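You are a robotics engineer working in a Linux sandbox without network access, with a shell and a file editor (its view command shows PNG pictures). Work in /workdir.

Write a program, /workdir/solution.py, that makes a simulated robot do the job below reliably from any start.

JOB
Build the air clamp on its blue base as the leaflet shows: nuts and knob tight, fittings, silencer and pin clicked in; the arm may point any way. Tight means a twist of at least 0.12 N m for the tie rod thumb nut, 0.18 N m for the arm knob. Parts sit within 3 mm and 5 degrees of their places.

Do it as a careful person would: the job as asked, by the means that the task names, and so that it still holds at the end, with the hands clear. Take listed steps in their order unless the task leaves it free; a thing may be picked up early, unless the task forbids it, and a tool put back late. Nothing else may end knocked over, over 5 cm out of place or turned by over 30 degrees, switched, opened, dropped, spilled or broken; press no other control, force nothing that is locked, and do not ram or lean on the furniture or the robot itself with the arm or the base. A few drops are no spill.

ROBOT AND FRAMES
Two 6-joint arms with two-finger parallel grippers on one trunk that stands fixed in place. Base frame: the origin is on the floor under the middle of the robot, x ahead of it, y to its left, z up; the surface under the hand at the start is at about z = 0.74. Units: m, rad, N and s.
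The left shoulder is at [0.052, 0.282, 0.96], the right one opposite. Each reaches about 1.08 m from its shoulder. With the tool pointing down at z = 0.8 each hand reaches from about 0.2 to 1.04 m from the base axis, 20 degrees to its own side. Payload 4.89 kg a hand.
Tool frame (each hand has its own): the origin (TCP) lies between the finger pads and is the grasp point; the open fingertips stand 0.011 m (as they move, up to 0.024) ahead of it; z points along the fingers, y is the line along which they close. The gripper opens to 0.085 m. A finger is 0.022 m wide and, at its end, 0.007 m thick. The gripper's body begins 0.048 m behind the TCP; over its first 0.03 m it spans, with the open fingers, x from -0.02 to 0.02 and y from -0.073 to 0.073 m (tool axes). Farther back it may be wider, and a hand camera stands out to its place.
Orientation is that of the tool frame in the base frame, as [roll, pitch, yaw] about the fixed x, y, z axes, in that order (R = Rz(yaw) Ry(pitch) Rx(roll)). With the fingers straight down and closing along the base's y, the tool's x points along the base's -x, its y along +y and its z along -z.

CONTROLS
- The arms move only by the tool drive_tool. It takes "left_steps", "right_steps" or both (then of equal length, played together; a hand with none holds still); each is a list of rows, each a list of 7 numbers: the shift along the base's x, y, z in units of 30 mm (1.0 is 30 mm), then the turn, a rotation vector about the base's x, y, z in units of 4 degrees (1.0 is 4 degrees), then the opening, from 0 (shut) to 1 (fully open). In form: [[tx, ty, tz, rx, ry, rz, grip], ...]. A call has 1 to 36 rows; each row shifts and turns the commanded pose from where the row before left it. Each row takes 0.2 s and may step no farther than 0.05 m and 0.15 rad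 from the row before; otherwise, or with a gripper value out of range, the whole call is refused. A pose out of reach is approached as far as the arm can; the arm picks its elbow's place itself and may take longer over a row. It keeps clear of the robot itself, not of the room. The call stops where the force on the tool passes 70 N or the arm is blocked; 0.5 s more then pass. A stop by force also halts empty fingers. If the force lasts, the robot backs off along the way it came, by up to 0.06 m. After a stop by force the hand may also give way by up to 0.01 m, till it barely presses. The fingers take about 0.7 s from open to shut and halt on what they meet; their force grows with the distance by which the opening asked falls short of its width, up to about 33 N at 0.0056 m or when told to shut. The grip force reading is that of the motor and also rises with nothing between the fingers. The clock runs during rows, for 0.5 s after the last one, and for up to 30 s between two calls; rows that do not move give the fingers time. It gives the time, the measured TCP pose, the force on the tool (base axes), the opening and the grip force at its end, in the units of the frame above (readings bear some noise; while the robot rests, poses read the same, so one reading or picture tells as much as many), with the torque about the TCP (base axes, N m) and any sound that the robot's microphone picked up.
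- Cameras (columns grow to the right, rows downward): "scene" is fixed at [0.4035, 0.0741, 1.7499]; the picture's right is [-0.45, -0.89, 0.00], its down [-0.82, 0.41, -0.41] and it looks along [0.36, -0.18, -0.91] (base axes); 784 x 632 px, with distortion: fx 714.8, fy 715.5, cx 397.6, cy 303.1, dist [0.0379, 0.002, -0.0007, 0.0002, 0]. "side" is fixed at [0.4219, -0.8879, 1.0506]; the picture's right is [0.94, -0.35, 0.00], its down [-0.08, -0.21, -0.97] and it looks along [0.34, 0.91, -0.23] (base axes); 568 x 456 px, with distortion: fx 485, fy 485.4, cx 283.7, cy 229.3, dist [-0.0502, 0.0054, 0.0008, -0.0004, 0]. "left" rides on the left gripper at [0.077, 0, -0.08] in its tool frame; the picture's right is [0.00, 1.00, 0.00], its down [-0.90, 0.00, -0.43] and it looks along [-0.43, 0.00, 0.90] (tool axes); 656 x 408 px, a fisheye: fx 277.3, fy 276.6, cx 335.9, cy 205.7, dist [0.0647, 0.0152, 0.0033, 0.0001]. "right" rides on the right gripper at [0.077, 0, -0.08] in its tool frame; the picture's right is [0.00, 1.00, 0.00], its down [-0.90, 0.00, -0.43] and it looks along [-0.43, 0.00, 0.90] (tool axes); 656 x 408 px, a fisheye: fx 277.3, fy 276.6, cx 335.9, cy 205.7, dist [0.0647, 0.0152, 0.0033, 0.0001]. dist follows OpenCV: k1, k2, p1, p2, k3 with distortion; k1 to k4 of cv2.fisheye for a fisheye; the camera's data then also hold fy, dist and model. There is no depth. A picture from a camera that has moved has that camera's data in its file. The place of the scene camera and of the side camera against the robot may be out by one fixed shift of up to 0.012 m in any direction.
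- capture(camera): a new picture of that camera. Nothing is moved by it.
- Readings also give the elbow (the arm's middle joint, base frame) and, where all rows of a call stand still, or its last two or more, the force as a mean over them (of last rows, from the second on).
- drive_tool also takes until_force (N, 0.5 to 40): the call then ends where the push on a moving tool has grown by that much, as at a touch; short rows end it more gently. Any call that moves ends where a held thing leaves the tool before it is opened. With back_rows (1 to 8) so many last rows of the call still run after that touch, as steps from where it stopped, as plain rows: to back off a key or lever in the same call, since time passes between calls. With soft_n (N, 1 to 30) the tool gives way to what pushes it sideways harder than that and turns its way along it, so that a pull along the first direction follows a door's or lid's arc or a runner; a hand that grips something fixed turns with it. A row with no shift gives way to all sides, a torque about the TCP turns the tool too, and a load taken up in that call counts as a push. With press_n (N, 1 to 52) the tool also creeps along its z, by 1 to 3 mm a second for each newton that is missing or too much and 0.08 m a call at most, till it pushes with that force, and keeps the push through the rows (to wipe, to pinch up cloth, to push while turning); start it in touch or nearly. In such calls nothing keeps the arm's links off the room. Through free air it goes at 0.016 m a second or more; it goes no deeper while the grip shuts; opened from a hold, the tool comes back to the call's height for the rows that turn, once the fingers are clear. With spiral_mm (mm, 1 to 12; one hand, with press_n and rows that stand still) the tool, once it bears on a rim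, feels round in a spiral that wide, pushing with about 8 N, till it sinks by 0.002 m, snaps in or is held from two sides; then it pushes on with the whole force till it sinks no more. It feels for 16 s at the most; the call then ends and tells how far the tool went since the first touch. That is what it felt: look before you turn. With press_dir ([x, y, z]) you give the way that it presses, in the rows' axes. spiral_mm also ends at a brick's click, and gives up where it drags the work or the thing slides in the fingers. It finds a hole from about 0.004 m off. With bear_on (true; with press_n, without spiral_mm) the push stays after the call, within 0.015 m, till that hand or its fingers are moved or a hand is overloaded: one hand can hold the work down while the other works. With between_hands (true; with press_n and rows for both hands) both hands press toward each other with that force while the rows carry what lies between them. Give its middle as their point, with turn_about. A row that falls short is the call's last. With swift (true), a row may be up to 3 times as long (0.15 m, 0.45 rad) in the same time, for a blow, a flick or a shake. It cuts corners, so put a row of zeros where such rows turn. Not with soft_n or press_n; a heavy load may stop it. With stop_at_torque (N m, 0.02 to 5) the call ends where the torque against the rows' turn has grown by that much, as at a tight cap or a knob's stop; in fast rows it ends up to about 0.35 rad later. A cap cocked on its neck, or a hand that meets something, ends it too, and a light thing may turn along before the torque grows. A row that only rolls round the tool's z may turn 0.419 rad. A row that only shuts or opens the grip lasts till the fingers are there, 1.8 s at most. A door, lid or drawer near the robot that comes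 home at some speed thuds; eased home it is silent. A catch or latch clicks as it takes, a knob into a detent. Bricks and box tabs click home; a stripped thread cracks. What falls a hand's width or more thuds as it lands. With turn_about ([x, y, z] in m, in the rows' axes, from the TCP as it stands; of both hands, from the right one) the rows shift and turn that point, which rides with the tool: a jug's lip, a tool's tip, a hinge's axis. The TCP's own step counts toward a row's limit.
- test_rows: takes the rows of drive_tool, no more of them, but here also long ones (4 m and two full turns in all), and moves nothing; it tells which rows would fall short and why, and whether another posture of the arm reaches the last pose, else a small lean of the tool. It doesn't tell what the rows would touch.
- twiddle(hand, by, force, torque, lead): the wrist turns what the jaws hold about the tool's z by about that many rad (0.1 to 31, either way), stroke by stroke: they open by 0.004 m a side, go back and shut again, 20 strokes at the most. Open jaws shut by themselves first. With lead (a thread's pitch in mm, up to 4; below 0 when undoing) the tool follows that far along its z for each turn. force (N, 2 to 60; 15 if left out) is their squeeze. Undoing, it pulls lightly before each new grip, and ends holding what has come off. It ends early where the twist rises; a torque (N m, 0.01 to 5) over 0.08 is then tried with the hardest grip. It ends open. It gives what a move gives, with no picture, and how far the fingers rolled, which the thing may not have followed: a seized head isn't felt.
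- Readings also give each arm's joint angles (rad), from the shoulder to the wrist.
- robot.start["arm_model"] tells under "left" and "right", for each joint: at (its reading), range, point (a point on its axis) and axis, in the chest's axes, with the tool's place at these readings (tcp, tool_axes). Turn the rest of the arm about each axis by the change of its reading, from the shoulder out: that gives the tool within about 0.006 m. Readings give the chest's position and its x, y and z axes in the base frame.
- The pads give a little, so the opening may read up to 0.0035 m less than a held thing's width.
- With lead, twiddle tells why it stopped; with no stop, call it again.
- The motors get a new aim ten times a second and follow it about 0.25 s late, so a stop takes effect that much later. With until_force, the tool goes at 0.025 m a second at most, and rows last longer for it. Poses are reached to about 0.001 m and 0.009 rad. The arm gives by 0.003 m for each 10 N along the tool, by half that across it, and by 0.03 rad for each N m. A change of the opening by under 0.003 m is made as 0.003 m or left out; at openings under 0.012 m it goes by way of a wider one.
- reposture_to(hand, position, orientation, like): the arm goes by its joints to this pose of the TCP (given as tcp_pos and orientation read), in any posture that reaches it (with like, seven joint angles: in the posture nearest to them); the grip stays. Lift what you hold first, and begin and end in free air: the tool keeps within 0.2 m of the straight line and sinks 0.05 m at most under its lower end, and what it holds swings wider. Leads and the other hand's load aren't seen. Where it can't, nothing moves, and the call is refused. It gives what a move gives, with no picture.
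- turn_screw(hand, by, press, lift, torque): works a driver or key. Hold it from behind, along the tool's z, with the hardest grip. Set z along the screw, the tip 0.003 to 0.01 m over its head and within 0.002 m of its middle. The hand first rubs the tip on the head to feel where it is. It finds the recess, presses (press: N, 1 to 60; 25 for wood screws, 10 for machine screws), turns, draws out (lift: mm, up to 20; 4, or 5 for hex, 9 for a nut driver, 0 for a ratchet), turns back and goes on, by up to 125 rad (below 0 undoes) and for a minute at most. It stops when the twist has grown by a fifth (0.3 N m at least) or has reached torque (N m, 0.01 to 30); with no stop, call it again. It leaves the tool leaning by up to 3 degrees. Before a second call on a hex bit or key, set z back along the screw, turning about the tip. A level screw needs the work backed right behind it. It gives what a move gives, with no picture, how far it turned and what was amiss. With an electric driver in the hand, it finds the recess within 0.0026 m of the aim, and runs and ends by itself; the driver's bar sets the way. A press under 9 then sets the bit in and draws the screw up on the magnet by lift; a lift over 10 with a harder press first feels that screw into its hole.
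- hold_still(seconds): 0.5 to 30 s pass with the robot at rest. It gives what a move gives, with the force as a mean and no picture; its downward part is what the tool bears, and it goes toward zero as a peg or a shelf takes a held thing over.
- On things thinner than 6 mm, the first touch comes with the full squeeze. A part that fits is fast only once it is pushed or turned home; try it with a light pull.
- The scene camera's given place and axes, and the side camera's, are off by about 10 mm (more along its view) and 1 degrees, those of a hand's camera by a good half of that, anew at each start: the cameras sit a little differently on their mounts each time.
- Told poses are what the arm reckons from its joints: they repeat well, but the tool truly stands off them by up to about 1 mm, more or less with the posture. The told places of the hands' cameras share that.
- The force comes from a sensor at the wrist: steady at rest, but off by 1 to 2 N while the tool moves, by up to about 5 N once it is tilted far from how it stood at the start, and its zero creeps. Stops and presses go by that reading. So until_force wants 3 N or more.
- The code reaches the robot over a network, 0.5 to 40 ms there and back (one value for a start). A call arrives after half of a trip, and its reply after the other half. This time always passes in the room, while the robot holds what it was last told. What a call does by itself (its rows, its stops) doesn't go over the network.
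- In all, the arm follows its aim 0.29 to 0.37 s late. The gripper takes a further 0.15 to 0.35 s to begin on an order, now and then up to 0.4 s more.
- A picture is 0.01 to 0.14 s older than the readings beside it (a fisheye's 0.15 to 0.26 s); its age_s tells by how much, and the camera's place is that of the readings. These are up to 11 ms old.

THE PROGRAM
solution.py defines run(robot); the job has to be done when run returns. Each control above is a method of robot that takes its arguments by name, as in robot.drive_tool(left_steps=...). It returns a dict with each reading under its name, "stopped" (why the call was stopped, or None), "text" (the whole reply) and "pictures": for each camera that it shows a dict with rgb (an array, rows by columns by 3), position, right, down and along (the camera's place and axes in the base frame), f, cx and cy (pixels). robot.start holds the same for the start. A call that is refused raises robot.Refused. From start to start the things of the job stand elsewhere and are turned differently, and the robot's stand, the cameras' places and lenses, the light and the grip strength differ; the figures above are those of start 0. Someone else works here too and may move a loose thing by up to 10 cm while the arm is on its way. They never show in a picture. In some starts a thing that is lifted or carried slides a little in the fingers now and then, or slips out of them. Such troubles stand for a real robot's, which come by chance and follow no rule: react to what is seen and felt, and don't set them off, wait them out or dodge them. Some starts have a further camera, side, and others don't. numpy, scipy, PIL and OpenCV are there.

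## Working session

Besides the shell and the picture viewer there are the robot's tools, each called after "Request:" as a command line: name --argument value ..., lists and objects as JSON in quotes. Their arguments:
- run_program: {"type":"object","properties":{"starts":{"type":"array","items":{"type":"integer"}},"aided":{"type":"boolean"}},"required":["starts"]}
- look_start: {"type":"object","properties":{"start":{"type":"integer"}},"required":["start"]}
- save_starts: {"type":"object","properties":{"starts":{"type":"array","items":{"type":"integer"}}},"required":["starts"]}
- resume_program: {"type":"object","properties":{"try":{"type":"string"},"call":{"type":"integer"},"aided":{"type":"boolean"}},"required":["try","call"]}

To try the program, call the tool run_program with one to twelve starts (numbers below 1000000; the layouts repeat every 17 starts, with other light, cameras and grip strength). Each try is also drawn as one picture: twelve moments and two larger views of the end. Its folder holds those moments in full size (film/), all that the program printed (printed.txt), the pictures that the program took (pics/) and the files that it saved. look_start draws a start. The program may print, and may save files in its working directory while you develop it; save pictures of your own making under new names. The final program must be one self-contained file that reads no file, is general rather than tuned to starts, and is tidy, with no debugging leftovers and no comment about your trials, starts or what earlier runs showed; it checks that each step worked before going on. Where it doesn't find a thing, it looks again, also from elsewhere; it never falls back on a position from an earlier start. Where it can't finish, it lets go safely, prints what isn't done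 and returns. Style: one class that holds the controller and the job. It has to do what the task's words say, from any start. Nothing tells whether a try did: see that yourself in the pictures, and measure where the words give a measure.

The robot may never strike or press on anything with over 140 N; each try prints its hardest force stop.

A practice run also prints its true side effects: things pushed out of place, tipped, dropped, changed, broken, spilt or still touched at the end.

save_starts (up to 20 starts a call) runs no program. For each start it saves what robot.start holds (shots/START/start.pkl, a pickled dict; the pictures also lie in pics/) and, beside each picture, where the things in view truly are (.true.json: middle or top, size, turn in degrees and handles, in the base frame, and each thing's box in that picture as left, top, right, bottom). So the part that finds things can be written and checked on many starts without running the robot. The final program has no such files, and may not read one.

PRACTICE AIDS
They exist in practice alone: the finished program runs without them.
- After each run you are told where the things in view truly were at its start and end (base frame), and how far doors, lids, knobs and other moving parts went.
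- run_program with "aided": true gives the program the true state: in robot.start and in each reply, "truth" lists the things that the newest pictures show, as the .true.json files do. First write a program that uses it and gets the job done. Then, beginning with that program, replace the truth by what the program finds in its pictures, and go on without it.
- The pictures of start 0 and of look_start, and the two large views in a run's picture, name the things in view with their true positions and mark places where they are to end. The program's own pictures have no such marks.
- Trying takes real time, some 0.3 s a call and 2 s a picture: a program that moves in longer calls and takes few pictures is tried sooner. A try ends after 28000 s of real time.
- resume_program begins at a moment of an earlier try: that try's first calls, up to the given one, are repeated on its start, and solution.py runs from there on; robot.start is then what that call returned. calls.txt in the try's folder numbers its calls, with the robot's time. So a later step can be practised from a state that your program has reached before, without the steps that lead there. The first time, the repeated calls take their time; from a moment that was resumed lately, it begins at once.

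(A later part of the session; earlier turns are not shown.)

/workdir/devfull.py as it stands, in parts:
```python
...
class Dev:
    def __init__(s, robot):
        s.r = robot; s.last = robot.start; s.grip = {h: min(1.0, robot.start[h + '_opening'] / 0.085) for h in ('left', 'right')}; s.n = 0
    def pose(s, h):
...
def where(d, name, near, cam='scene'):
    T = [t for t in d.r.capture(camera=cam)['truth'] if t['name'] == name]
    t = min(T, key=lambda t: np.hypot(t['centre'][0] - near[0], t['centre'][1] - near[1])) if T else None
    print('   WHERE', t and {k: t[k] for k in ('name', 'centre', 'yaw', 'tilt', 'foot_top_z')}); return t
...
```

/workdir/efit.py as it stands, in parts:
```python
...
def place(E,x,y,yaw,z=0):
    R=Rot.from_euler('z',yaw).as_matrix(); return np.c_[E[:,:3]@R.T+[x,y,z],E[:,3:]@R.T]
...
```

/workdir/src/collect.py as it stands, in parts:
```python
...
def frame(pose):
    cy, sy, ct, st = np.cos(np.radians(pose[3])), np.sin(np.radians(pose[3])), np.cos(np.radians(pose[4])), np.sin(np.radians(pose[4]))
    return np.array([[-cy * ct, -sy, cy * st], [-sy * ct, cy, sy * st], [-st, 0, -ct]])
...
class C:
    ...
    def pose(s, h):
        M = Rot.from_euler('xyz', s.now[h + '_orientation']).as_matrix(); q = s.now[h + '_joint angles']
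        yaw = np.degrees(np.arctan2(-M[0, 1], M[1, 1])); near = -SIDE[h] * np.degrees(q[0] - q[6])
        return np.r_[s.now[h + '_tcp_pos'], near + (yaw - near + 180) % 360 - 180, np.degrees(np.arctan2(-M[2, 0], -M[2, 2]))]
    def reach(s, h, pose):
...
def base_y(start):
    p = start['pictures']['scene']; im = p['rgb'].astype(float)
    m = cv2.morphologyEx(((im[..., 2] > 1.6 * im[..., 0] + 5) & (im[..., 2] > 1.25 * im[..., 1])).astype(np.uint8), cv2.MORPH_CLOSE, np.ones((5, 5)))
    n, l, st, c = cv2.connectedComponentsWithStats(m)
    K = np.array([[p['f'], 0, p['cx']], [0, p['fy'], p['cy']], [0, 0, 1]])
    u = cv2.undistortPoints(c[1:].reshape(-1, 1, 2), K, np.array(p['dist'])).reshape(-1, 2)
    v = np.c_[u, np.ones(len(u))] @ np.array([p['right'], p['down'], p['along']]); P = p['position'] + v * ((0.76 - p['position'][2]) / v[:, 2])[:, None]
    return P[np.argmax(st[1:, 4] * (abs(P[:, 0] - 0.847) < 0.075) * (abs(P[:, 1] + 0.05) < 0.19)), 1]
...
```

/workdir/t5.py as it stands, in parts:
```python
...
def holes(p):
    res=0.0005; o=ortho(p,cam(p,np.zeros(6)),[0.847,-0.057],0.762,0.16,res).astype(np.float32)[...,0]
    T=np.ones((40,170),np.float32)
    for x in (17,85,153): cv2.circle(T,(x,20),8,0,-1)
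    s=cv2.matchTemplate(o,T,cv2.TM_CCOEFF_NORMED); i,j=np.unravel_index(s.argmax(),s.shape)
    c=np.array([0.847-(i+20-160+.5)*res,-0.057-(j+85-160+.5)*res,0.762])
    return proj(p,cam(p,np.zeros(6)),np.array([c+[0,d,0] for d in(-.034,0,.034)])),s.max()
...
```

View /workdir/v/a.png

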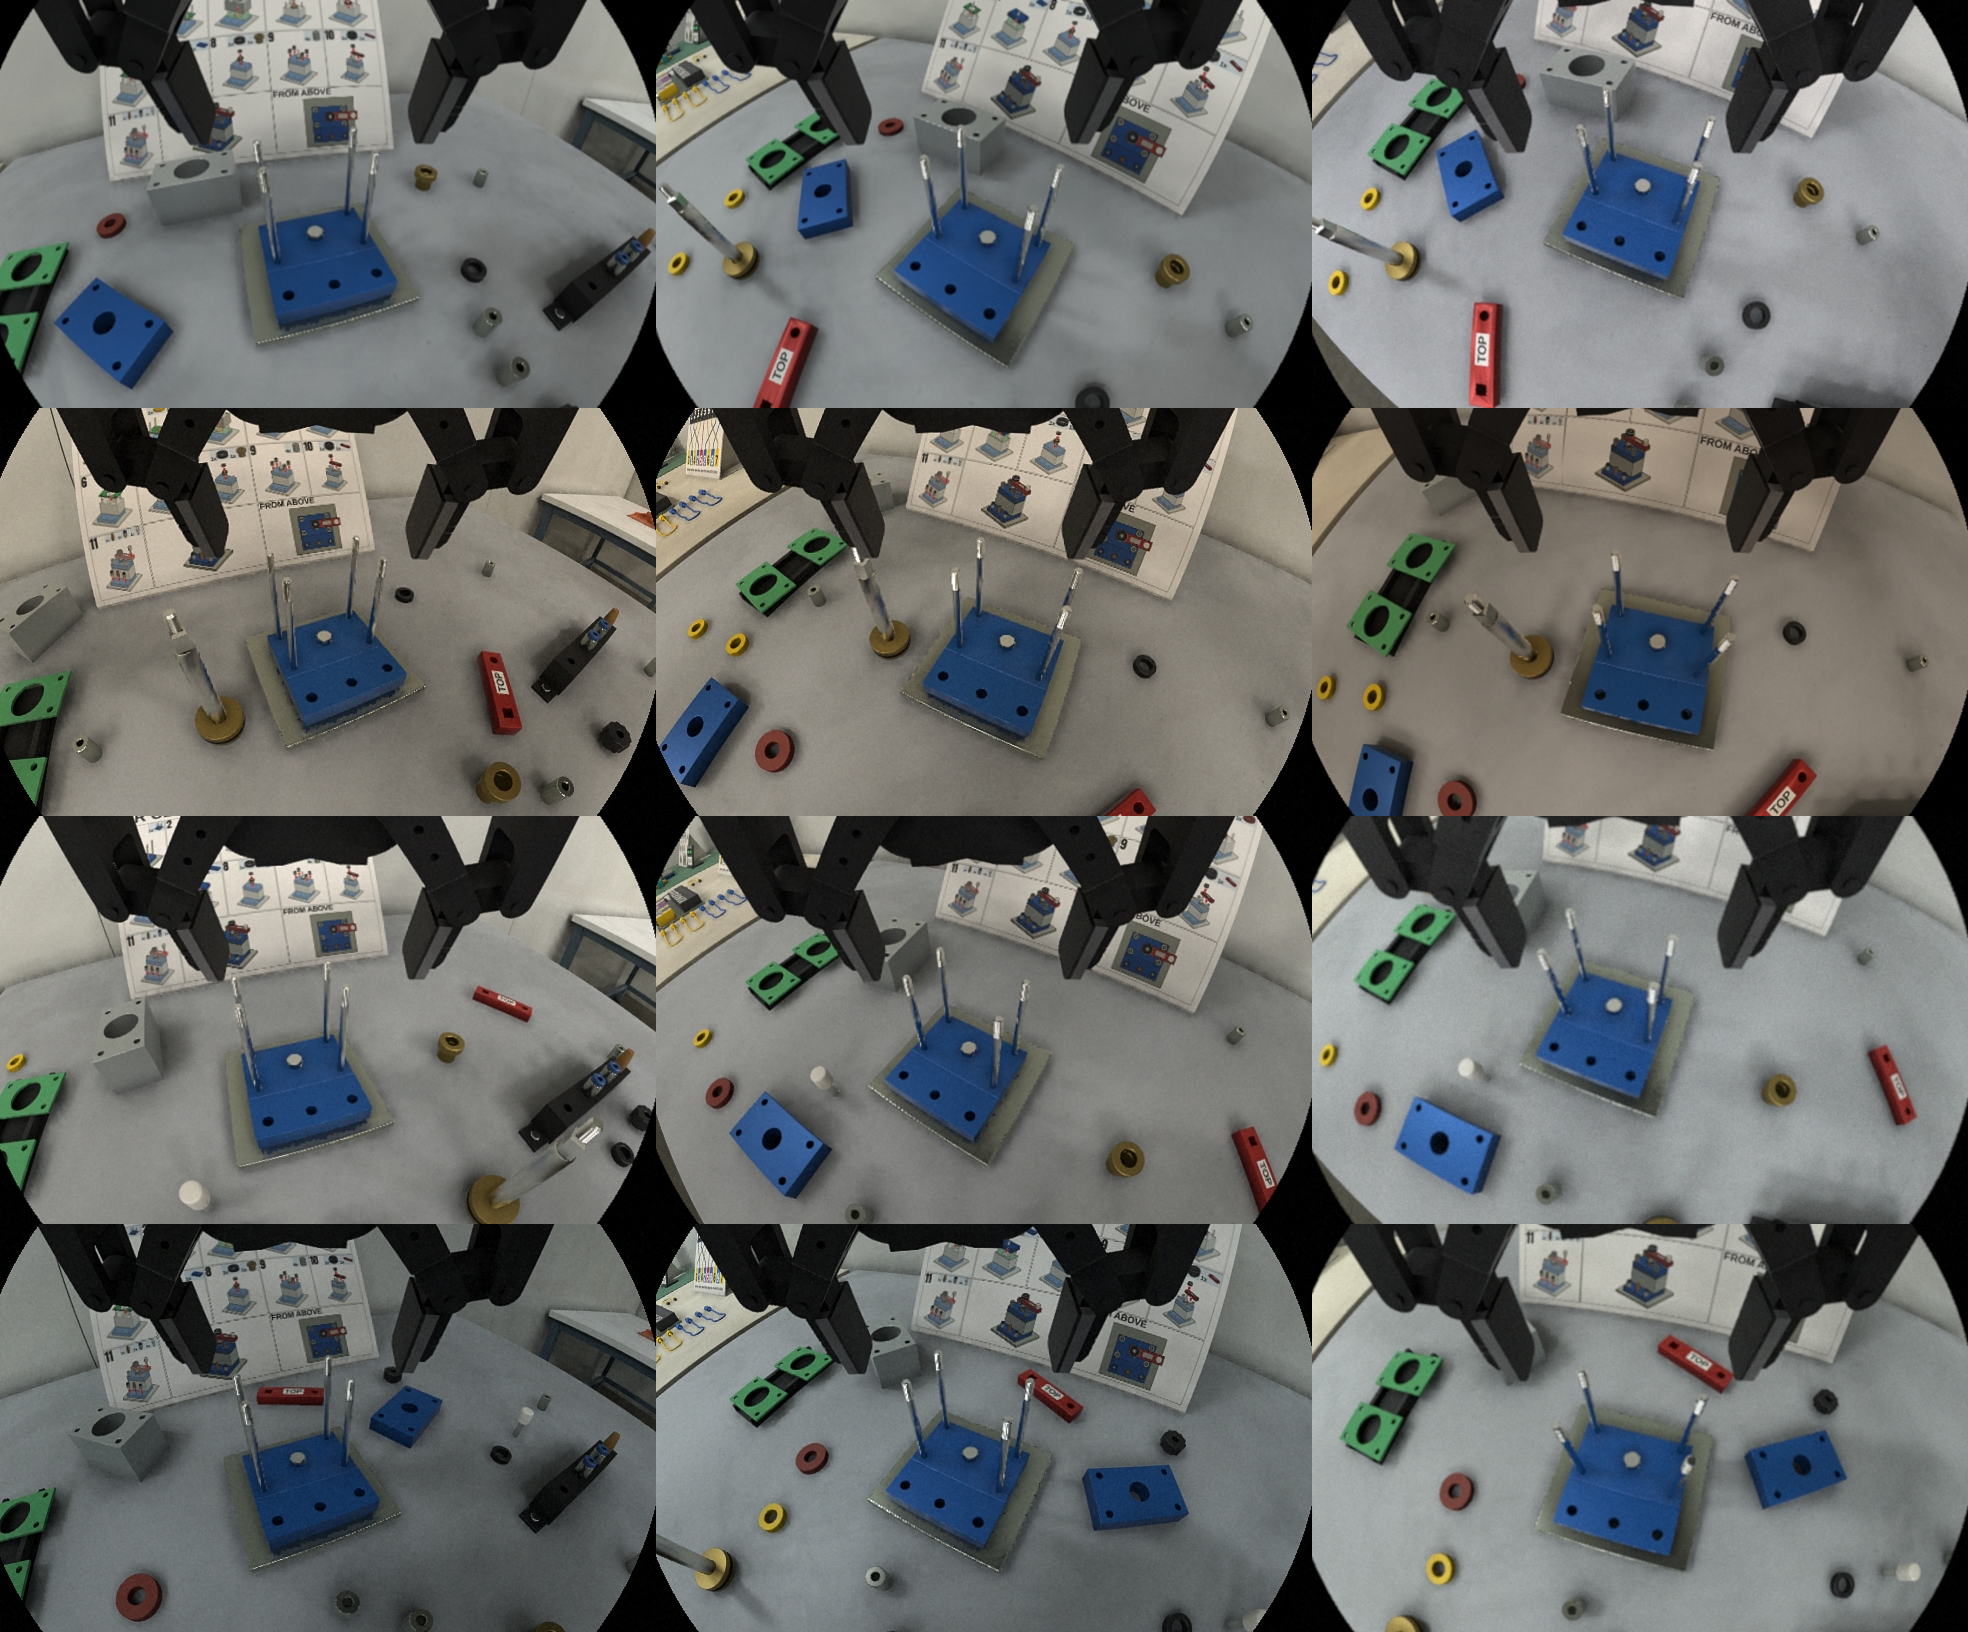

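```bash
mkdir -p /workdir/src/parts && cd /workdir/src/parts && cat > a_model.py <<'E'
"""Builds the air clamp on its blue base with two arms.

The parts are found in the hand cameras' pictures by fitting solid models to edges and colours. Each
part is gripped, carried and lowered under force guard, and checked in its place before the next one.
Lengths are in m, except in the models' definitions (mm). A hand's pose is [x, y, z, yaw, tilt]: the
fingers lean by tilt degrees from straight down toward the heading yaw, and close on a level line.
"""
import itertools
from types import SimpleNamespace

import cv2
import numpy as np
from scipy.ndimage import gaussian_filter1d
from scipy.spatial.transform import Rotation

MM = 0.001
TABLE = 0.74
UP = np.array([0.0, 0.0, 1.0])
SIDE = {'left': 1, 'right': -1}
FULL_OPENING = 0.085
CAMERA_PLACE = np.array([0.077, 0.0, -0.0795])
CAMERA_AXES = Rotation.from_euler('xyz', [-25.5, 0, 90], degrees=True).as_matrix()

# Colours as logarithms against the table's: (red - green, blue - green, brightness) and their spreads.
COLOURS = {
    'blue': ((-0.8, 0.6, -0.7), (0.4, 0.25, 0.7)),
    'green': ((-0.7, -0.5, -0.1), (0.25, 0.2, 0.6)),
    'yellow': ((0.25, -1.3, 0.0), (0.15, 0.45, 0.6)),
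    'red': ((1.1, 0.0, -0.7), (0.4, 0.2, 0.7)),
    'brass': ((0.25, -0.7, -0.4), (0.15, 0.3, 0.8)),
    'orange': ((0.45, -0.6, -0.3), (0.15, 0.3, 0.6)),
    'black': ((0.0, 0.0, -1.3), (0.2, 0.2, 0.6)),
    'white': ((0.05, -0.05, 0.4), (0.1, 0.1, 0.25)),
    'grey': ((0.0, -0.05, -0.1), (0.12, 0.15, 0.7)),
    'steel': None,
}


def block(colour, z0, z1, half_x, half_y, at=(0, 0), bore=0, holes=(), squares=()):
    """An upright box with a central bore and further holes (x, y, half width)."""
    return SimpleNamespace(colour=colour, z0=z0, z1=z1, half=(half_x, half_y), radii=None, at=at,
                           bore=bore, holes=holes, squares=squares)


def disc(colour, z0, z1, radius, at=(0, 0), bore=0, top_radius=None):
    """An upright cylinder or cone with a central bore."""
    return SimpleNamespace(colour=colour, z0=z0, z1=z1, half=(radius, radius), at=at, bore=bore,
                           radii=(radius, top_radius or radius), holes=(), squares=())


def spread(low, high, step, most=99):
    """The middles of equal pieces of about this step between low and high."""
    count = int(np.clip(round((high - low) / step), 1, most))
    return low + (np.arange(count) + 0.5) * (high - low) / count


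def circle(x, y, z, radius, step=2.5):
    """Points and tangents along a level circle."""
    angle = spread(0, 2 * np.pi, min(step / radius, 0.7), 36)
    cos, sin = np.cos(angle), np.sin(angle)
    return np.c_[x + radius * cos, y + radius * sin, z + 0 * cos, -sin, cos, 0 * cos]


def line(start, end, step=3.0, most=20):
    """Points and tangents along a straight line."""
    start, way = np.array(start, float), np.subtract(end, start)
    length = np.linalg.norm(way)
    along = spread(0, length, step, most)[:, None] / length
    return np.hstack([start + along * way, np.tile(way / length, (len(along), 1))])


def corners(x, y, half_x, half_y):
    return [(x + i * half_x, y + j * half_y) for i, j in ((-1, -1), (1, -1), (1, 1), (-1, 1))]


def rectangle(x, y, z, half_x, half_y):
    ends = corners(x, y, half_x, half_y)
    return np.vstack([line((*a, z), (*b, z)) for a, b in zip(ends, ends[1:] + ends[:1])])


def solid_edges(solid):
    (x, y), levels = solid.at, (solid.z0, solid.z1)
    if solid.radii:
        edges = [circle(x, y, z, radius) for z, radius in zip(levels, solid.radii)]
    else:
        edges = [rectangle(x, y, z, *solid.half) for z in levels]
        edges += [line((*at, solid.z0), (*at, solid.z1)) for at in corners(x, y, *solid.half)]
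    for z in levels:
        edges += [circle(u, v, z, radius) for u, v, radius in [*solid.holes, (x, y, solid.bore)] if radius]
        edges += [rectangle(u, v, z, half, half) for u, v, half in solid.squares]
    return np.vstack(edges)


def solid_skin(solid, step):
    """Points spread over a solid's faces, clear of its edges and holes."""
    (x, y), (half_x, half_y) = solid.at, solid.half
    heights = spread(solid.z0, solid.z1, step)
    if solid.radii:
        widths = np.interp(heights, (solid.z0, solid.z1), solid.radii)
        sides = np.vstack([circle(x, y, z, radius, step) for z, radius in zip(heights, widths)])
        ends = np.vstack([circle(x, y, z, radius, step) for z, outer in zip((solid.z0, solid.z1), solid.radii)
                          for radius in spread(solid.bore, outer, step)])
        return np.vstack([sides, ends])[:, :3]
    xs, ys = x + spread(-half_x, half_x, step), y + spread(-half_y, half_y, step)
    ends = np.array(list(itertools.product(xs, ys, (solid.z0, solid.z1))))
    for u, v, radius in [*solid.holes, *solid.squares, (x, y, solid.bore)]:
        ends = ends[np.hypot(ends[:, 0] - u, ends[:, 1] - v) > 1.15 * radius]
    return np.vstack([ends, list(itertools.product((x - half_x, x + half_x), ys, heights)),
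                      list(itertools.product(xs, (y - half_y, y + half_y), heights))])


def solid_table(solids):
    """One row per solid: middle, half sizes, outer radius and bore radius."""
    return MM * np.array([[*s.at, (s.z0 + s.z1) / 2, *s.half, (s.z1 - s.z0) / 2,
                           s.half[0] if s.radii else 1e3, s.bore] for s in solids])


def model(*solids, period=0, step=4.0):
    """A thing's shape about the middle of its foot. It looks the same after a turn by period degrees."""
    edges = np.vstack([solid_edges(solid) for solid in solids]) * ([MM] * 3 + [1] * 3)
    skins = [MM * solid_skin(solid, step) for solid in solids]
    skin = np.vstack(skins)
    colours = np.concatenate([[solid.colour] * len(points) for solid, points in zip(solids, skins)])
    cloud = np.vstack([skin, edges[:, :3]])
    return SimpleNamespace(solids=solids, table=solid_table(solids), edges=edges, skin=skin, colours=colours,
                           cloud=cloud, period=period, height=cloud[:, 2].max(),
                           radius=np.hypot(cloud[:, 0], cloud[:, 1]).max())


TIE_RODS = corners(0, 0, 19, 36)
PORTS = [(-51, 0), (-51, 34), (-51, -34)]
ROD_HOLES = [(x, y, 3.35) for x, y in TIE_RODS]
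MODELS = {
    'base': model(block('steel', 0, 6, 65, 63, at=(-18, 0)),
                  block('blue', 6, 26, 45.5, 46, at=(-18.5, 0), holes=[(x, y, 4.2) for x, y in PORTS]),
                  disc('steel', 26, 32, 6.5), *[disc('steel', 26, 110, 3, at=at) for at in TIE_RODS], period=360),
    'gasket': model(block('green', 0, 3, 27, 46, bore=20, holes=ROD_HOLES), period=180),
    'barrel': model(block('grey', 0, 50, 27, 46, bore=19.8, holes=ROD_HOLES), period=180),
    'head': model(block('blue', 0, 18, 27, 46, bore=10.25, holes=ROD_HOLES), period=180),
    'buffer ring': model(disc('yellow', 0, 8, 14, bore=7.4)),
    'piston ring': model(disc('red', 0, 8, 18, bore=7.5)),
    'wiper': model(disc('black', 0, 8, 12, bore=7.4)),
    'bush': model(disc('brass', 0, 16, 9.8, bore=7.35), disc('brass', 16, 24, 14, bore=7.35)),
    'piston rod': model(disc('brass', 0, 14, 19.5), disc('steel', 14, 94, 7), block('steel', 94, 106.5, 4.4, 4.4),
                        disc('steel', 106.5, 119.5, 4), period=90),
    'nut': model(disc('grey', 0, 22, 8, bore=3.2)),
    'knob': model(disc('black', 0, 18, 13.3, bore=4.2)),
    'arm': model(block('red', 0, 14, 43, 11, at=(30, 0), holes=[(62, 0, 4.35)], squares=[(0, 0, 5)]), period=360),
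    'pin': model(disc('steel', 0, 25, 4), disc('white', 25, 41, 8)),
    'fitting': model(disc('steel', 0, 9, 3.9), disc('steel', 9, 25, 7.5), disc('blue', 25, 30, 7.5, bore=3)),
    'silencer': model(disc('steel', 0, 9, 3.9), disc('orange', 9, 35, 7, top_radius=4.5)),
    'gasket rack': model(block('black', 0, 14, 75, 27), period=180, step=6),
    'fitting rack': model(block('black', 0, 30, 78, 14), period=180, step=6),
    'leaflet': model(block('white', -2, 0, 143, 202.5, at=(143, 0)), period=360, step=12),
}


def turn(degrees, axis=UP):
    return cv2.Rodrigues(np.radians(degrees) * np.asarray(axis, float))[0]


def wrap(degrees, period=360):
    return (degrees + period / 2) % period - period / 2


def thing(kind, place, axes=np.eye(3), state='loose'):
    return SimpleNamespace(kind=kind, model=MODELS[kind], place=np.array(place, float), axes=np.array(axes),
                           state=state)


def heading(item):
    return np.degrees(np.arctan2(item.axes[1, 0], item.axes[0, 0]))


def fingertip(opening):
    """How far the fingertips stand ahead of the TCP."""
    return 0.024 - 0.05715 * (1 - np.sqrt(1 - (opening / 0.1143 - 0.1) ** 2))


def gripper_table(opening):
    """The hand as solids in its tool frame: fingers, links, body, wrist, camera and plug."""
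    half, tip = opening / MM / 2, fingertip(opening) / MM
    solids = [block('black', -78, -38, 22, 73), disc('black', -200, -78, 42),
              block('black', -120, -70, 25, 25, at=(90, 0)), block('black', -130, -80, 30, 20, at=(-30, 0))]
    for side in (-1, 1):
        solids += [block('black', tip - 38, tip, 11, 3.75, at=(0, side * (half + 3.75))),
                   block('black', -48, tip - 36, 19.5, 14, at=(0, side * (half + 18)))]
    return solid_table(solids)


def distance(table, points):
    """The signed distance of each point from the nearest of some solids, in their frame."""
    offset = np.abs(points[:, None] - table[:, :3])
    radial = np.hypot(offset[..., 0], offset[..., 1])
    beyond = offset - table[:, 3:6]
    beyond[..., 0] = np.maximum(beyond[..., 0], np.where(table[:, 7] > 0, table[:, 7] - radial, -1))
    outside = np.linalg.norm(np.maximum(beyond, 0), axis=2) + np.minimum(beyond.max(2), 0)
    return np.maximum(outside, radial - table[:, 6]).min(1)


def hidden(table, points, eye, grow):
    """Which points some solids, grown by a margin, hide from the eye; all in the solids' frame."""
    start, ray = points[:, None] - table[:, :3], (eye - points + 1e-9)[:, None]
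    near, far = (-table[:, 3:6] - grow - start) / ray, (table[:, 3:6] + grow - start) / ray
    level = (ray[..., :2] ** 2).sum(2)
    middle = -(start * ray)[..., :2].sum(2) / level
    miss = ((start + middle[..., None] * ray)[..., :2] ** 2).sum(2)
    outer = np.sqrt(np.maximum((table[:, 6] + grow) ** 2 - miss, 0) / level)
    inner = np.sqrt(np.maximum(np.maximum(table[:, 7] - grow, 0) ** 2 * (table[:, 7] > 0) - miss, 0) / level)
    enter = np.maximum(np.minimum(near, far).max(2), np.maximum(middle - outer, 0))
    leave = np.minimum(np.maximum(near, far).min(2), np.minimum(middle + outer, 1))
    return ((leave > enter) & ((enter < middle - inner) | (leave > middle + inner))).any(1)


def outline(item, eye):
    """Points and tangents of a thing's edges and of its round solids' rims as seen from the eye."""
    local = (eye - item.place) @ item.axes / MM
    edges = [item.model.edges]
    for solid in item.model.solids:
        x, y = local[:2] - solid.at
        if solid.radii and np.hypot(x, y) > 2 * solid.radii[0]:
            for side in (-1, 1):
                angle = np.arctan2(y, x) + side * np.arccos(solid.radii[0] / np.hypot(x, y))
                ends = [(solid.at[0] + radius * np.cos(angle), solid.at[1] + radius * np.sin(angle), z)
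                        for radius, z in zip(solid.radii, (solid.z0, solid.z1))]
                edges.append(line(*ends, most=12) * ([MM] * 3 + [1] * 3))
    edges = np.vstack(edges)
    return edges[:, :3] @ item.axes.T + item.place, edges[:, 3:] @ item.axes.T


def tool_axes(pose):
    (cos_y, cos_t), (sin_y, sin_t) = np.cos(np.radians(pose[3:5])), np.sin(np.radians(pose[3:5]))
    return np.array([[-cos_y * cos_t, -sin_y, cos_y * sin_t], [-sin_y * cos_t, cos_y, sin_y * sin_t],
                     [-sin_t, 0, -cos_t]])


def colour_match(tones, colour):
    """How well table-relative tones fit a colour, from 0 to 1."""
    middle, width = np.float32(COLOURS[colour])
    return np.exp(-0.5 * (((tones - middle) / width) ** 2).sum(-1))


def sample(image, pixels):
    """The image's values at the nearest pixels."""
    columns = np.clip(np.rint(pixels[..., 0]).astype(np.intp), 0, image.shape[1] - 1)
    rows = np.clip(np.rint(pixels[..., 1]).astype(np.intp), 0, image.shape[0] - 1)
    return image[rows, columns]


E
cat > c_vision.py <<'E'
    # ---------------------------------------------------------------- pictures

    def make_view(self, hand, picture, readings):
        """Prepares a picture: the camera's told place, colours against the table's, and edge directions."""
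        tool = Rotation.from_euler('xyz', readings[hand + '_orientation']).as_matrix()
        tcp = np.array(readings[hand + '_tcp_pos'])
        told = np.array([picture['right'], picture['down'], picture['along']]).T
        view = SimpleNamespace(
            hand=hand, lens=picture, tool=tool, tcp=tcp, gripper=gripper_table(readings[hand + '_opening']),
            told_axes=Rotation.from_matrix([told, tool @ CAMERA_AXES]).mean().as_matrix(),
            told_eye=(np.array(picture['position']) + tcp + tool @ CAMERA_PLACE) / 2)
        rgb = picture['rgb'].astype(np.float32)
        smooth = cv2.GaussianBlur(rgb, (0, 0), 0.9)
        rows, columns = np.indices(rgb.shape[:2])
        view.usable = np.hypot((columns - picture['cx']) / picture['f'], (rows - picture['cy']) / picture['fy']) < 1.15
        view.usable[:4] = view.usable[-4:] = view.usable[:, :4] = view.usable[:, -4:] = False
        table = np.array(list(itertools.product(spread(0.6, 1.0, 0.015), spread(-0.55, 0.55, 0.015), [TABLE])))
        table = table[self.visible(view, table, ())]
        grey = np.median(sample(smooth, self.project(view, table)), axis=0) if len(table) > 30 else self.grey[hand]
        self.grey[hand] = grey
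        view.image = rgb * (128 / grey)
        logs = np.log((smooth / grey + 0.06) / 1.06)
        view.tones = np.dstack([logs[..., 0] - logs[..., 1], logs[..., 2] - logs[..., 1], logs.mean(2)])
        slope = (cv2.Sobel(logs, -1, 1, 0) + 1j * cv2.Sobel(logs, -1, 0, 1)) / 8
        view.edges = ((slope ** 2).mean(2) / ((abs(slope) ** 2).mean(2) + 0.025 ** 2)).astype(np.complex64)
        return view

    def camera(self, view):
        """The camera's place and axes, with the error of its mount taken out."""
        mount = self.mount[view.hand]
        return view.told_eye + view.told_axes @ mount[:3], view.told_axes @ cv2.Rodrigues(mount[3:])[0]

    def project(self, view, points):
        eye, axes = self.camera(view)
        local, lens = (points - eye) @ axes, view.lens
        off_axis = np.hypot(local[..., 0], local[..., 1]) + 1e-12
        angle = np.arctan2(off_axis, local[..., 2])
        scale = angle * np.polyval([*lens['dist'][::-1], 1], angle * angle) / off_axis
        return local[..., :2] * scale[..., None] * (lens['f'], lens['fy']) + (lens['cx'], lens['cy'])

    def visible(self, view, points, things, own=None):
        """Which points lie in the picture, hidden neither by the fingers nor by these things."""
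        eye = self.camera(view)[0]
        seen = sample(view.usable, self.project(view, points))
        seen[seen] = ~hidden(np.delete(view.gripper, 2, 0), (points[seen] - view.tcp) @ view.tool,
                             (eye - view.tcp) @ view.tool, 2 * MM)
        if own is not None:
            seen[seen] = ~hidden(own.model.table, (points[seen] - own.place) @ own.axes,
                                 (eye - own.place) @ own.axes, -0.3 * MM)
        if not seen.any():
            return seen
        rays = points[seen] - eye
        rays /= np.linalg.norm(rays, axis=1, keepdims=True)
        for other in things:
            toward = other.place + other.axes[:, 2] * other.model.height / 2 - eye
            size = np.hypot(other.model.radius, other.model.height / 2)
            if other is not own and seen.any() and toward @ toward - max((rays @ toward).max(), 0) ** 2 < size ** 2:
                seen[seen] = ~hidden(other.model.table, (points[seen] - other.place) @ other.axes,
                                     (eye - other.place) @ other.axes, 0.7 * MM)
        return seen

    def seen_edges(self, view, item):
        """A thing's visible edge points, with their pixels and the edges' normals in the picture."""
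        points, tangents = outline(item, self.camera(view)[0])
        seen = self.visible(view, points, self.things, item)
        points, tangents = points[seen], tangents[seen]
        pixels = self.project(view, points)
        along = self.project(view, points + 1e-4 * tangents) - pixels
        normals = np.c_[along[:, 1], -along[:, 0]] / (np.linalg.norm(along, axis=1, keepdims=True) + 1e-12)
        return points, pixels, normals

    def pixel_slopes(self, view, points):
        """How far the points' pixels move for a shift along each axis: points by axes by 2."""
        return (self.project(view, points[:, None] + 1e-5 * np.eye(3)) - self.project(view, points)[:, None]) / 1e-5

    # ---------------------------------------------------------------- fitting models to pictures

    def scores(self, item, views, shifts=np.zeros((1, 3))):
        """How well edges and colours bear out the thing after each shift, and how many points tell."""
        edge_sum, colour_sum, edge_count, colour_count = 0.0, 0.0, 0, 0
        coloured = np.flatnonzero(item.model.colours != 'steel')
        coloured = coloured[np.linspace(0, len(coloured) - 1, min(len(coloured), 150)).astype(int)]
        skin, colours = item.model.skin[coloured] @ item.axes.T + item.place, item.model.colours[coloured]
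        for view in views:
            points, pixels, normals = self.seen_edges(view, item)
            moved = pixels[:, None] + shifts @ self.pixel_slopes(view, points)
            edge_sum += (((normals @ [1, -1j]) ** 2) @ sample(view.edges, moved)).real
            edge_count += len(points)
            seen = self.visible(view, skin, self.things, item)
            for colour in set(colours[seen]):
                points = skin[seen & (colours == colour)]
                moved = self.project(view, points)[:, None] + shifts @ self.pixel_slopes(view, points)
                colour_sum += colour_match(sample(view.tones, moved), colour).sum(0)
            colour_count += seen.sum()
        return edge_sum / max(edge_count, 1), colour_sum / max(colour_count, 1) + 0 * edge_sum, edge_count

    def search(self, item, views, reach, step, angles=(0,)):
        """Moves the thing to the best of the level shifts within reach and of the turns by these angles."""
        line_up = np.arange(-round(reach / step), round(reach / step) + 1) * step
        shifts = np.array(list(itertools.product(line_up, line_up, [0])))
        axes, results = item.axes, []
        for angle in angles:
            item.axes = turn(angle) @ axes
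            edge, colour, _ = self.scores(item, views, shifts)
            total = edge + colour
            results.append((total.max(), angle, total.argmax()))
        best, angle, index = max(results)
        item.place, item.axes = item.place + shifts[index], turn(angle) @ axes
        return best

    @staticmethod
    def edge_offsets(view, pixels, normals, reach):
        """The offset along each normal to the edge in the picture, and whether there is one."""
        steps = np.arange(-reach - 2, reach + 2.01, 0.25)
        profile = 0
        for aside in (-0.7, 0, 0.7):
            grid = (pixels + aside * normals[:, ::-1] * (1, -1))[:, None] + normals[:, None] * steps[:, None]
            profile = profile + cv2.remap(view.image, grid.astype(np.float32), None, cv2.INTER_CUBIC) / 3
        slope = 4 * np.linalg.norm(gaussian_filter1d(profile, 2.0, axis=1, order=1), axis=2)
        before, here, after = slope[:, 7:-9], slope[:, 8:-8], slope[:, 9:-7]
        rank = np.sqrt(here) * ((here >= before) & (here > after)) * np.exp(-0.5 * (steps[8:-8] / reach) ** 2)
        at = np.arange(len(pixels)), rank.argmax(1)
        between = 0.5 * (before[at] - after[at]) / np.minimum(before[at] - 2 * here[at] + after[at], -1e-6)
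        return steps[8:-8][at[1]] + 0.25 * between.clip(-1, 1), (rank[at] > 0) & (here[at] > 5)

    def refine(self, items, views, freedom=(5, 5, 0, 0, 0, 5), reaches=(3, 2, 1.5, 1.5), calibrate=False):
        """Fits the things' poses to the edges; freedom is how far they may shift (mm) and turn (degrees).

        With calibrate, the mounts of the cameras are fitted too.
        """
        freedom = np.maximum(freedom, 1e-4) * np.repeat([MM, np.pi / 180], 3)
        prior = np.r_[np.tile(freedom, len(items)), np.tile(np.repeat([0.01, 0.02], 3), 2) * (calibrate or 1e-6)] ** -2
        total = np.zeros(len(prior))
        for reach in reaches:
            slopes, offsets = [np.zeros((0, len(prior)))], [np.zeros(0)]
            for view, (index, item) in itertools.product(views, enumerate(items)):
                points, pixels, normals = self.seen_edges(view, item)
                if len(points) < 6:
                    continue
                offset, found = self.edge_offsets(view, pixels, normals, reach)
                points, (eye, axes) = points[found], self.camera(view)
                pull = np.einsum('nij,nj->ni', self.pixel_slopes(view, points), normals[found])
                rows = np.zeros((len(points), len(prior) // 6, 6))
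                rows[:, index] = np.c_[pull, np.cross(points - item.place, pull)]
                rows[:, -1 - (view.hand == 'left')] = -np.c_[pull @ axes, np.cross(points - eye, pull) @ axes]
                slopes.append(rows.reshape(len(points), len(prior)))
                offsets.append(offset[found])
            slopes, offsets, step = np.vstack(slopes), np.concatenate(offsets), np.zeros(len(prior))
            for scale in (reach, 1.0, 0.6, 0.4, 0.4):
                weighted = slopes.T / (1 + ((offsets - slopes @ step) / scale) ** 2)
                step = np.linalg.solve(weighted @ slopes + np.diag(prior), weighted @ offsets - prior * total)
            total += step
            for item, change in zip(items, step.reshape(-1, 6)):
                item.place, item.axes = item.place + change[:3], cv2.Rodrigues(change[3:])[0] @ item.axes
            if calibrate:
                self.mount = {'left': self.mount['left'] + step[-12:-6], 'right': self.mount['right'] + step[-6:]}
        self.misfit = np.median(abs(offsets - slopes @ step)) if len(offsets) else 9

E
cat > b_init.py <<'E'
class ClampBuilder:
    """The controller of both arms and the job."""

    def __init__(self, robot):
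        self.robot = robot
        self.readings = robot.start
        self.mount = {hand: np.zeros(6) for hand in SIDE}
        self.grey = {hand: np.full(3, 128.0) for hand in SIDE}
        self.things = []

E
cd /workdir; cat > dv.py <<'E'
import numpy as np, cv2, pickle, glob, sys, time, types, importlib.util
np.set_printoptions(precision=2, suppress=True, linewidth=200)
def source(): return ''.join(open(f).read() for f in sorted(glob.glob('/workdir/src/parts/*.py')))
open('/tmp/job_now.py','w').write(source())
sp=importlib.util.spec_from_file_location('job','/tmp/job_now.py'); J=importlib.util.module_from_spec(sp); sp.loader.exec_module(J)
from t1 import truth
SETS={0:'runs/027_start0',**{i:f'runs/028_start{i}' for i in (1,2,3,4,5,6,10,14)}}
NAMES={'tie rod thumb nut':'nut','cylinder gasket':'gasket','buffer ring':'buffer ring','cylinder barrel':'barrel','piston rod':'piston rod','piston ring':'piston ring','cylinder head':'head','rod bush':'bush','rod wiper':'wiper','clamp arm':'arm','arm knob':'knob'}
def builder(s=0):
    return J.ClampBuilder(types.SimpleNamespace(start=pickle.load(open(f'shots/{s%17}/start.pkl','rb'))))
def load(s):
    b=builder(s); V=[]
    for k,p in enumerate(pickle.load(open(SETS[s]+'/my_views.pkl','rb'))):
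        p['rgb']=cv2.imread(f'{SETS[s]}/my_{k}.png')[...,::-1]; v=b.make_view(p['hand'],p,p['now']); v.tag=p['tag']; v.k=k; V.append(v)
    return b,V
def true_thing(t):
    k=NAMES[t['name']]; yaw=t['yaw']-(90 if k in('gasket','barrel','head') else 0); R=J.turn(yaw)
    p=np.r_[t['centre'][:2],t['foot_top_z'][0]]
    if k=='arm': p=p-R[:,0]*0.03
    return J.thing(k,p,R)
def overlay(b,v,items,scale=3,box=None,rot=True,plain=False,centre=None):
    im=cv2.resize(np.clip(v.image[...,::-1],0,255).astype(np.uint8),None,fx=scale,fy=scale,interpolation=cv2.INTER_CUBIC); U=[]
    for it in items:
        P,u,n=b.seen_edges(v,it); U.append(u)
        if not plain:
            for q in (u+.5)*scale-.5: cv2.circle(im,(int(q[0]*16),int(q[1]*16)),14,(255,0,255),-1,cv2.LINE_AA,4)
    if box:
        it=items[0]; c=b.project(v,it.place+it.axes[:,2]*it.model.height/2 if centre is None else centre)*scale
        x=int(np.clip(c[0]-box[0]/2,0,im.shape[1]-box[0])); y=int(np.clip(c[1]-box[1]/2,0,im.shape[0]-box[1])); im=im[y:y+box[1],x:x+box[0]]
    return np.ascontiguousarray(im[::-1,::-1] if rot else im)
def grid(ims,cols):
    ims=list(ims)
    while len(ims)%cols: ims.append(np.zeros_like(ims[0]))
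    return np.vstack([np.hstack(ims[i:i+cols]) for i in range(0,len(ims),cols)])
E
cat > u1.py <<'E'
from dv import *
BY={0:-.06,1:.04}
s=int(sys.argv[1]); t0=time.time(); b,V=load(s); print('load',time.time()-t0)
base=J.thing('base',[0.865,BY[s],0.74]); b.things=[base]
for h in ('left','right'):
    W=[v for v in V if v.hand==h and v.tag=='cal']
    P=[]
    for v in W:
        t=J.thing('base',base.place); b.things=[t]; sc=b.search(t,[v],0.02,0.0015,(-2,0,2)); P.append(t.place); print(h,v.k,round(sc,2),(t.place-base.place)*1000,round(J.heading(t)),b.scores(t,[v]))
print(time.time()-t0)
E
python3 u1.py 0
```

```text
load 3.268341302871704
left 8 1.28 [1.5 4.5 0. ] 0 (array([0.488]), array([0.806]), 404)
left 9 1.32 [-1.5  4.5  0. ] 0 (array([0.463]), array([0.887]), 409)
left 10 1.32 [-6.  3.  0.] 0 (array([0.527]), array([0.816]), 415)
left 11 1.26 [-7.5 -1.5  0. ] 0 (array([0.527]), array([0.737]), 473)
left 12 1.29 [-4.5 -3.   0. ] 0 (array([0.505]), array([0.787]), 448)
left 13 1.25 [-4.5 -6.   0. ] 0 (array([0.476]), array([0.752]), 419)
left 14 1.2 [ 1.5 -6.   0. ] 0 (array([0.475]), array([0.723]), 369)
left 15 1.21 [4.5 0.  0. ] 0 (array([0.426]), array([0.791]), 381)
right 24 1.11 [ -3.  -10.5   0. ] 0 (array([0.514]), array([0.579]), 378)
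right 25 1.13 [-9. -3.  0.] 0 (array([0.578]), array([0.573]), 372)
right 26 0.97 [-9.  3.  0.] 0 (array([0.541]), array([0.43]), 418)
right 27 1.2 [-4.5  9.   0. ] 0 (array([0.566]), array([0.673]), 439)
right 28 1.19 [-3.  9.  0.] 0 (array([0.543]), array([0.68]), 405)
right 29 1.1 [4.5 7.5 0. ] 0 (array([0.519]), array([0.617]), 470)
right 30 1.17 [7.5 1.5 0. ] 0 (array([0.494]), array([0.608]), 385)
right 31 1.13 [ 6. -6.  0.] 0 (array([0.511]), array([0.625]), 373)
5.284069061279297
```

```bash
cd /workdir; sed -i 's/^from scipy.ndimage import gaussian_filter1d/from scipy.ndimage import gaussian_filter1d\nfrom scipy.optimize import least_squares/' src/parts/a_model.py
cat > src/parts/d_find.py <<'E'
    def calibrate(self, base, views):
        """Fits both cameras' mounts and the base's pose to views from all round the base."""
        marks = []
        for view in views:
            guess = thing('base', base.place, base.axes)
            self.things = [guess]
            self.search(guess, [view], 0.021, 0.0015)
            marks.append(self.project(view, guess.place + 0.026 * UP))
        self.things = [base]

        def misses(unknown):
            self.mount = {'left': unknown[:6], 'right': unknown[6:12]}
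            mark = np.r_[unknown[12:], TABLE + 0.026]
            return np.r_[np.ravel([self.project(view, mark) for view in views]) - np.ravel(marks), unknown[:12] / 0.008]

        best = least_squares(misses, np.r_[np.zeros(12), base.place[:2]], loss='cauchy', f_scale=2, x_scale=MM).x
        misses(best)
        base.place[:2] = best[12:]
        self.search(base, views, 0.001, 0.001, np.arange(-6, 7, 1.5))
        self.refine([base], views, reaches=(4, 3, 2, 1.5, 1.5), calibrate=True)

E
cat > u2.py <<'E'
from dv import *
out={}
for s in SETS:
    b,V=load(s); t0=time.time()
    best=[]
    for y in (0.04,-0.01,-0.06,-0.11,-0.16):
        base=J.thing('base',[0.865,y,0.74]); b.things=[base]; best.append((b.search(base,[V[12]],0.012,0.003),y))
    base=J.thing('base',[0.865,max(best)[1],0.74]); W=[v for v in V if v.tag=='cal']
    b.calibrate(base,W)
    print(s,base.place*1000,round(J.heading(base),2),'L',b.mount['left']*1000,'R',b.mount['right']*1000,round(b.misfit,3),round(time.time()-t0,1))
    out[s]=(b.mount,base.place,base.axes)
    if s==1: cv2.imwrite('v/a.png',grid([overlay(b,V[k],[base],3,(660,660)) for k in (8,9,11,13,27,30)],3))
pickle.dump(out,open('cal_all.pkl','wb'))
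E
python3 u2.py
```

```text
0 [863.867 -60.031 740.   ] -0.34 L [ 2.967  1.281  9.343 -4.153  4.283  7.763] R [ -6.197   1.36   -3.671   0.946 -16.463   6.674] 0.437 2.9
1 [864.122  40.164 740.   ] 0.5 L [-3.963 -1.994  2.27  -5.977  3.184 -5.778] R [ -1.43    1.744   2.884  -6.054   1.867 -11.433] 0.455 2.8
2 [ 863.472 -110.856  740.   ] -0.5 L [-0.476 -0.87  -9.515 -4.316 -7.543  3.315] R [ 2.786 -2.572 -3.483 -3.705 -7.391  7.813] 0.488 3.9
3 [863.606  40.241 740.   ] -0.17 L [-2.313 -0.011 -2.31  -9.171  5.704 -0.863] R [-4.23   2.397  0.425  0.761 -4.205  0.411] 0.605 2.7
4 [863.957 -60.69  740.   ] -0.81 L [-7.807 -1.901 -9.412 -3.027 -1.552 11.98 ] R [-0.674  4.69   1.706  1.19   4.493 14.923] 0.49 3.0
5 [ 864.091 -160.396  740.   ] 0.09 L [ 0.503 -3.516 -7.582 -4.12  -2.683  7.076] R [ 1.464 -2.401  2.754  3.67  -1.973  7.988] 0.456 2.6
6 [ 864.789 -158.99   740.   ] 0.07 L [ -1.879  -4.614  -1.665 -10.043   8.273  -0.194] R [  4.001   0.964  -3.226   2.04   -0.868 -16.083] 0.51 3.5
10 [863.945 -10.43  740.   ] 0.05 L [-2.076  3.807 -1.383 -5.281 -6.076 -9.579] R [  3.47   -1.594   2.622  -9.584 -15.987   0.484] 0.402 2.7
14 [864.205 -59.764 740.   ] 0.33 L [ -1.46   -0.541   5.577  -4.124   7.292 -14.826] R [  4.133  -0.983  -3.72  -11.624   5.326 -16.476] 0.453 3.6
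```

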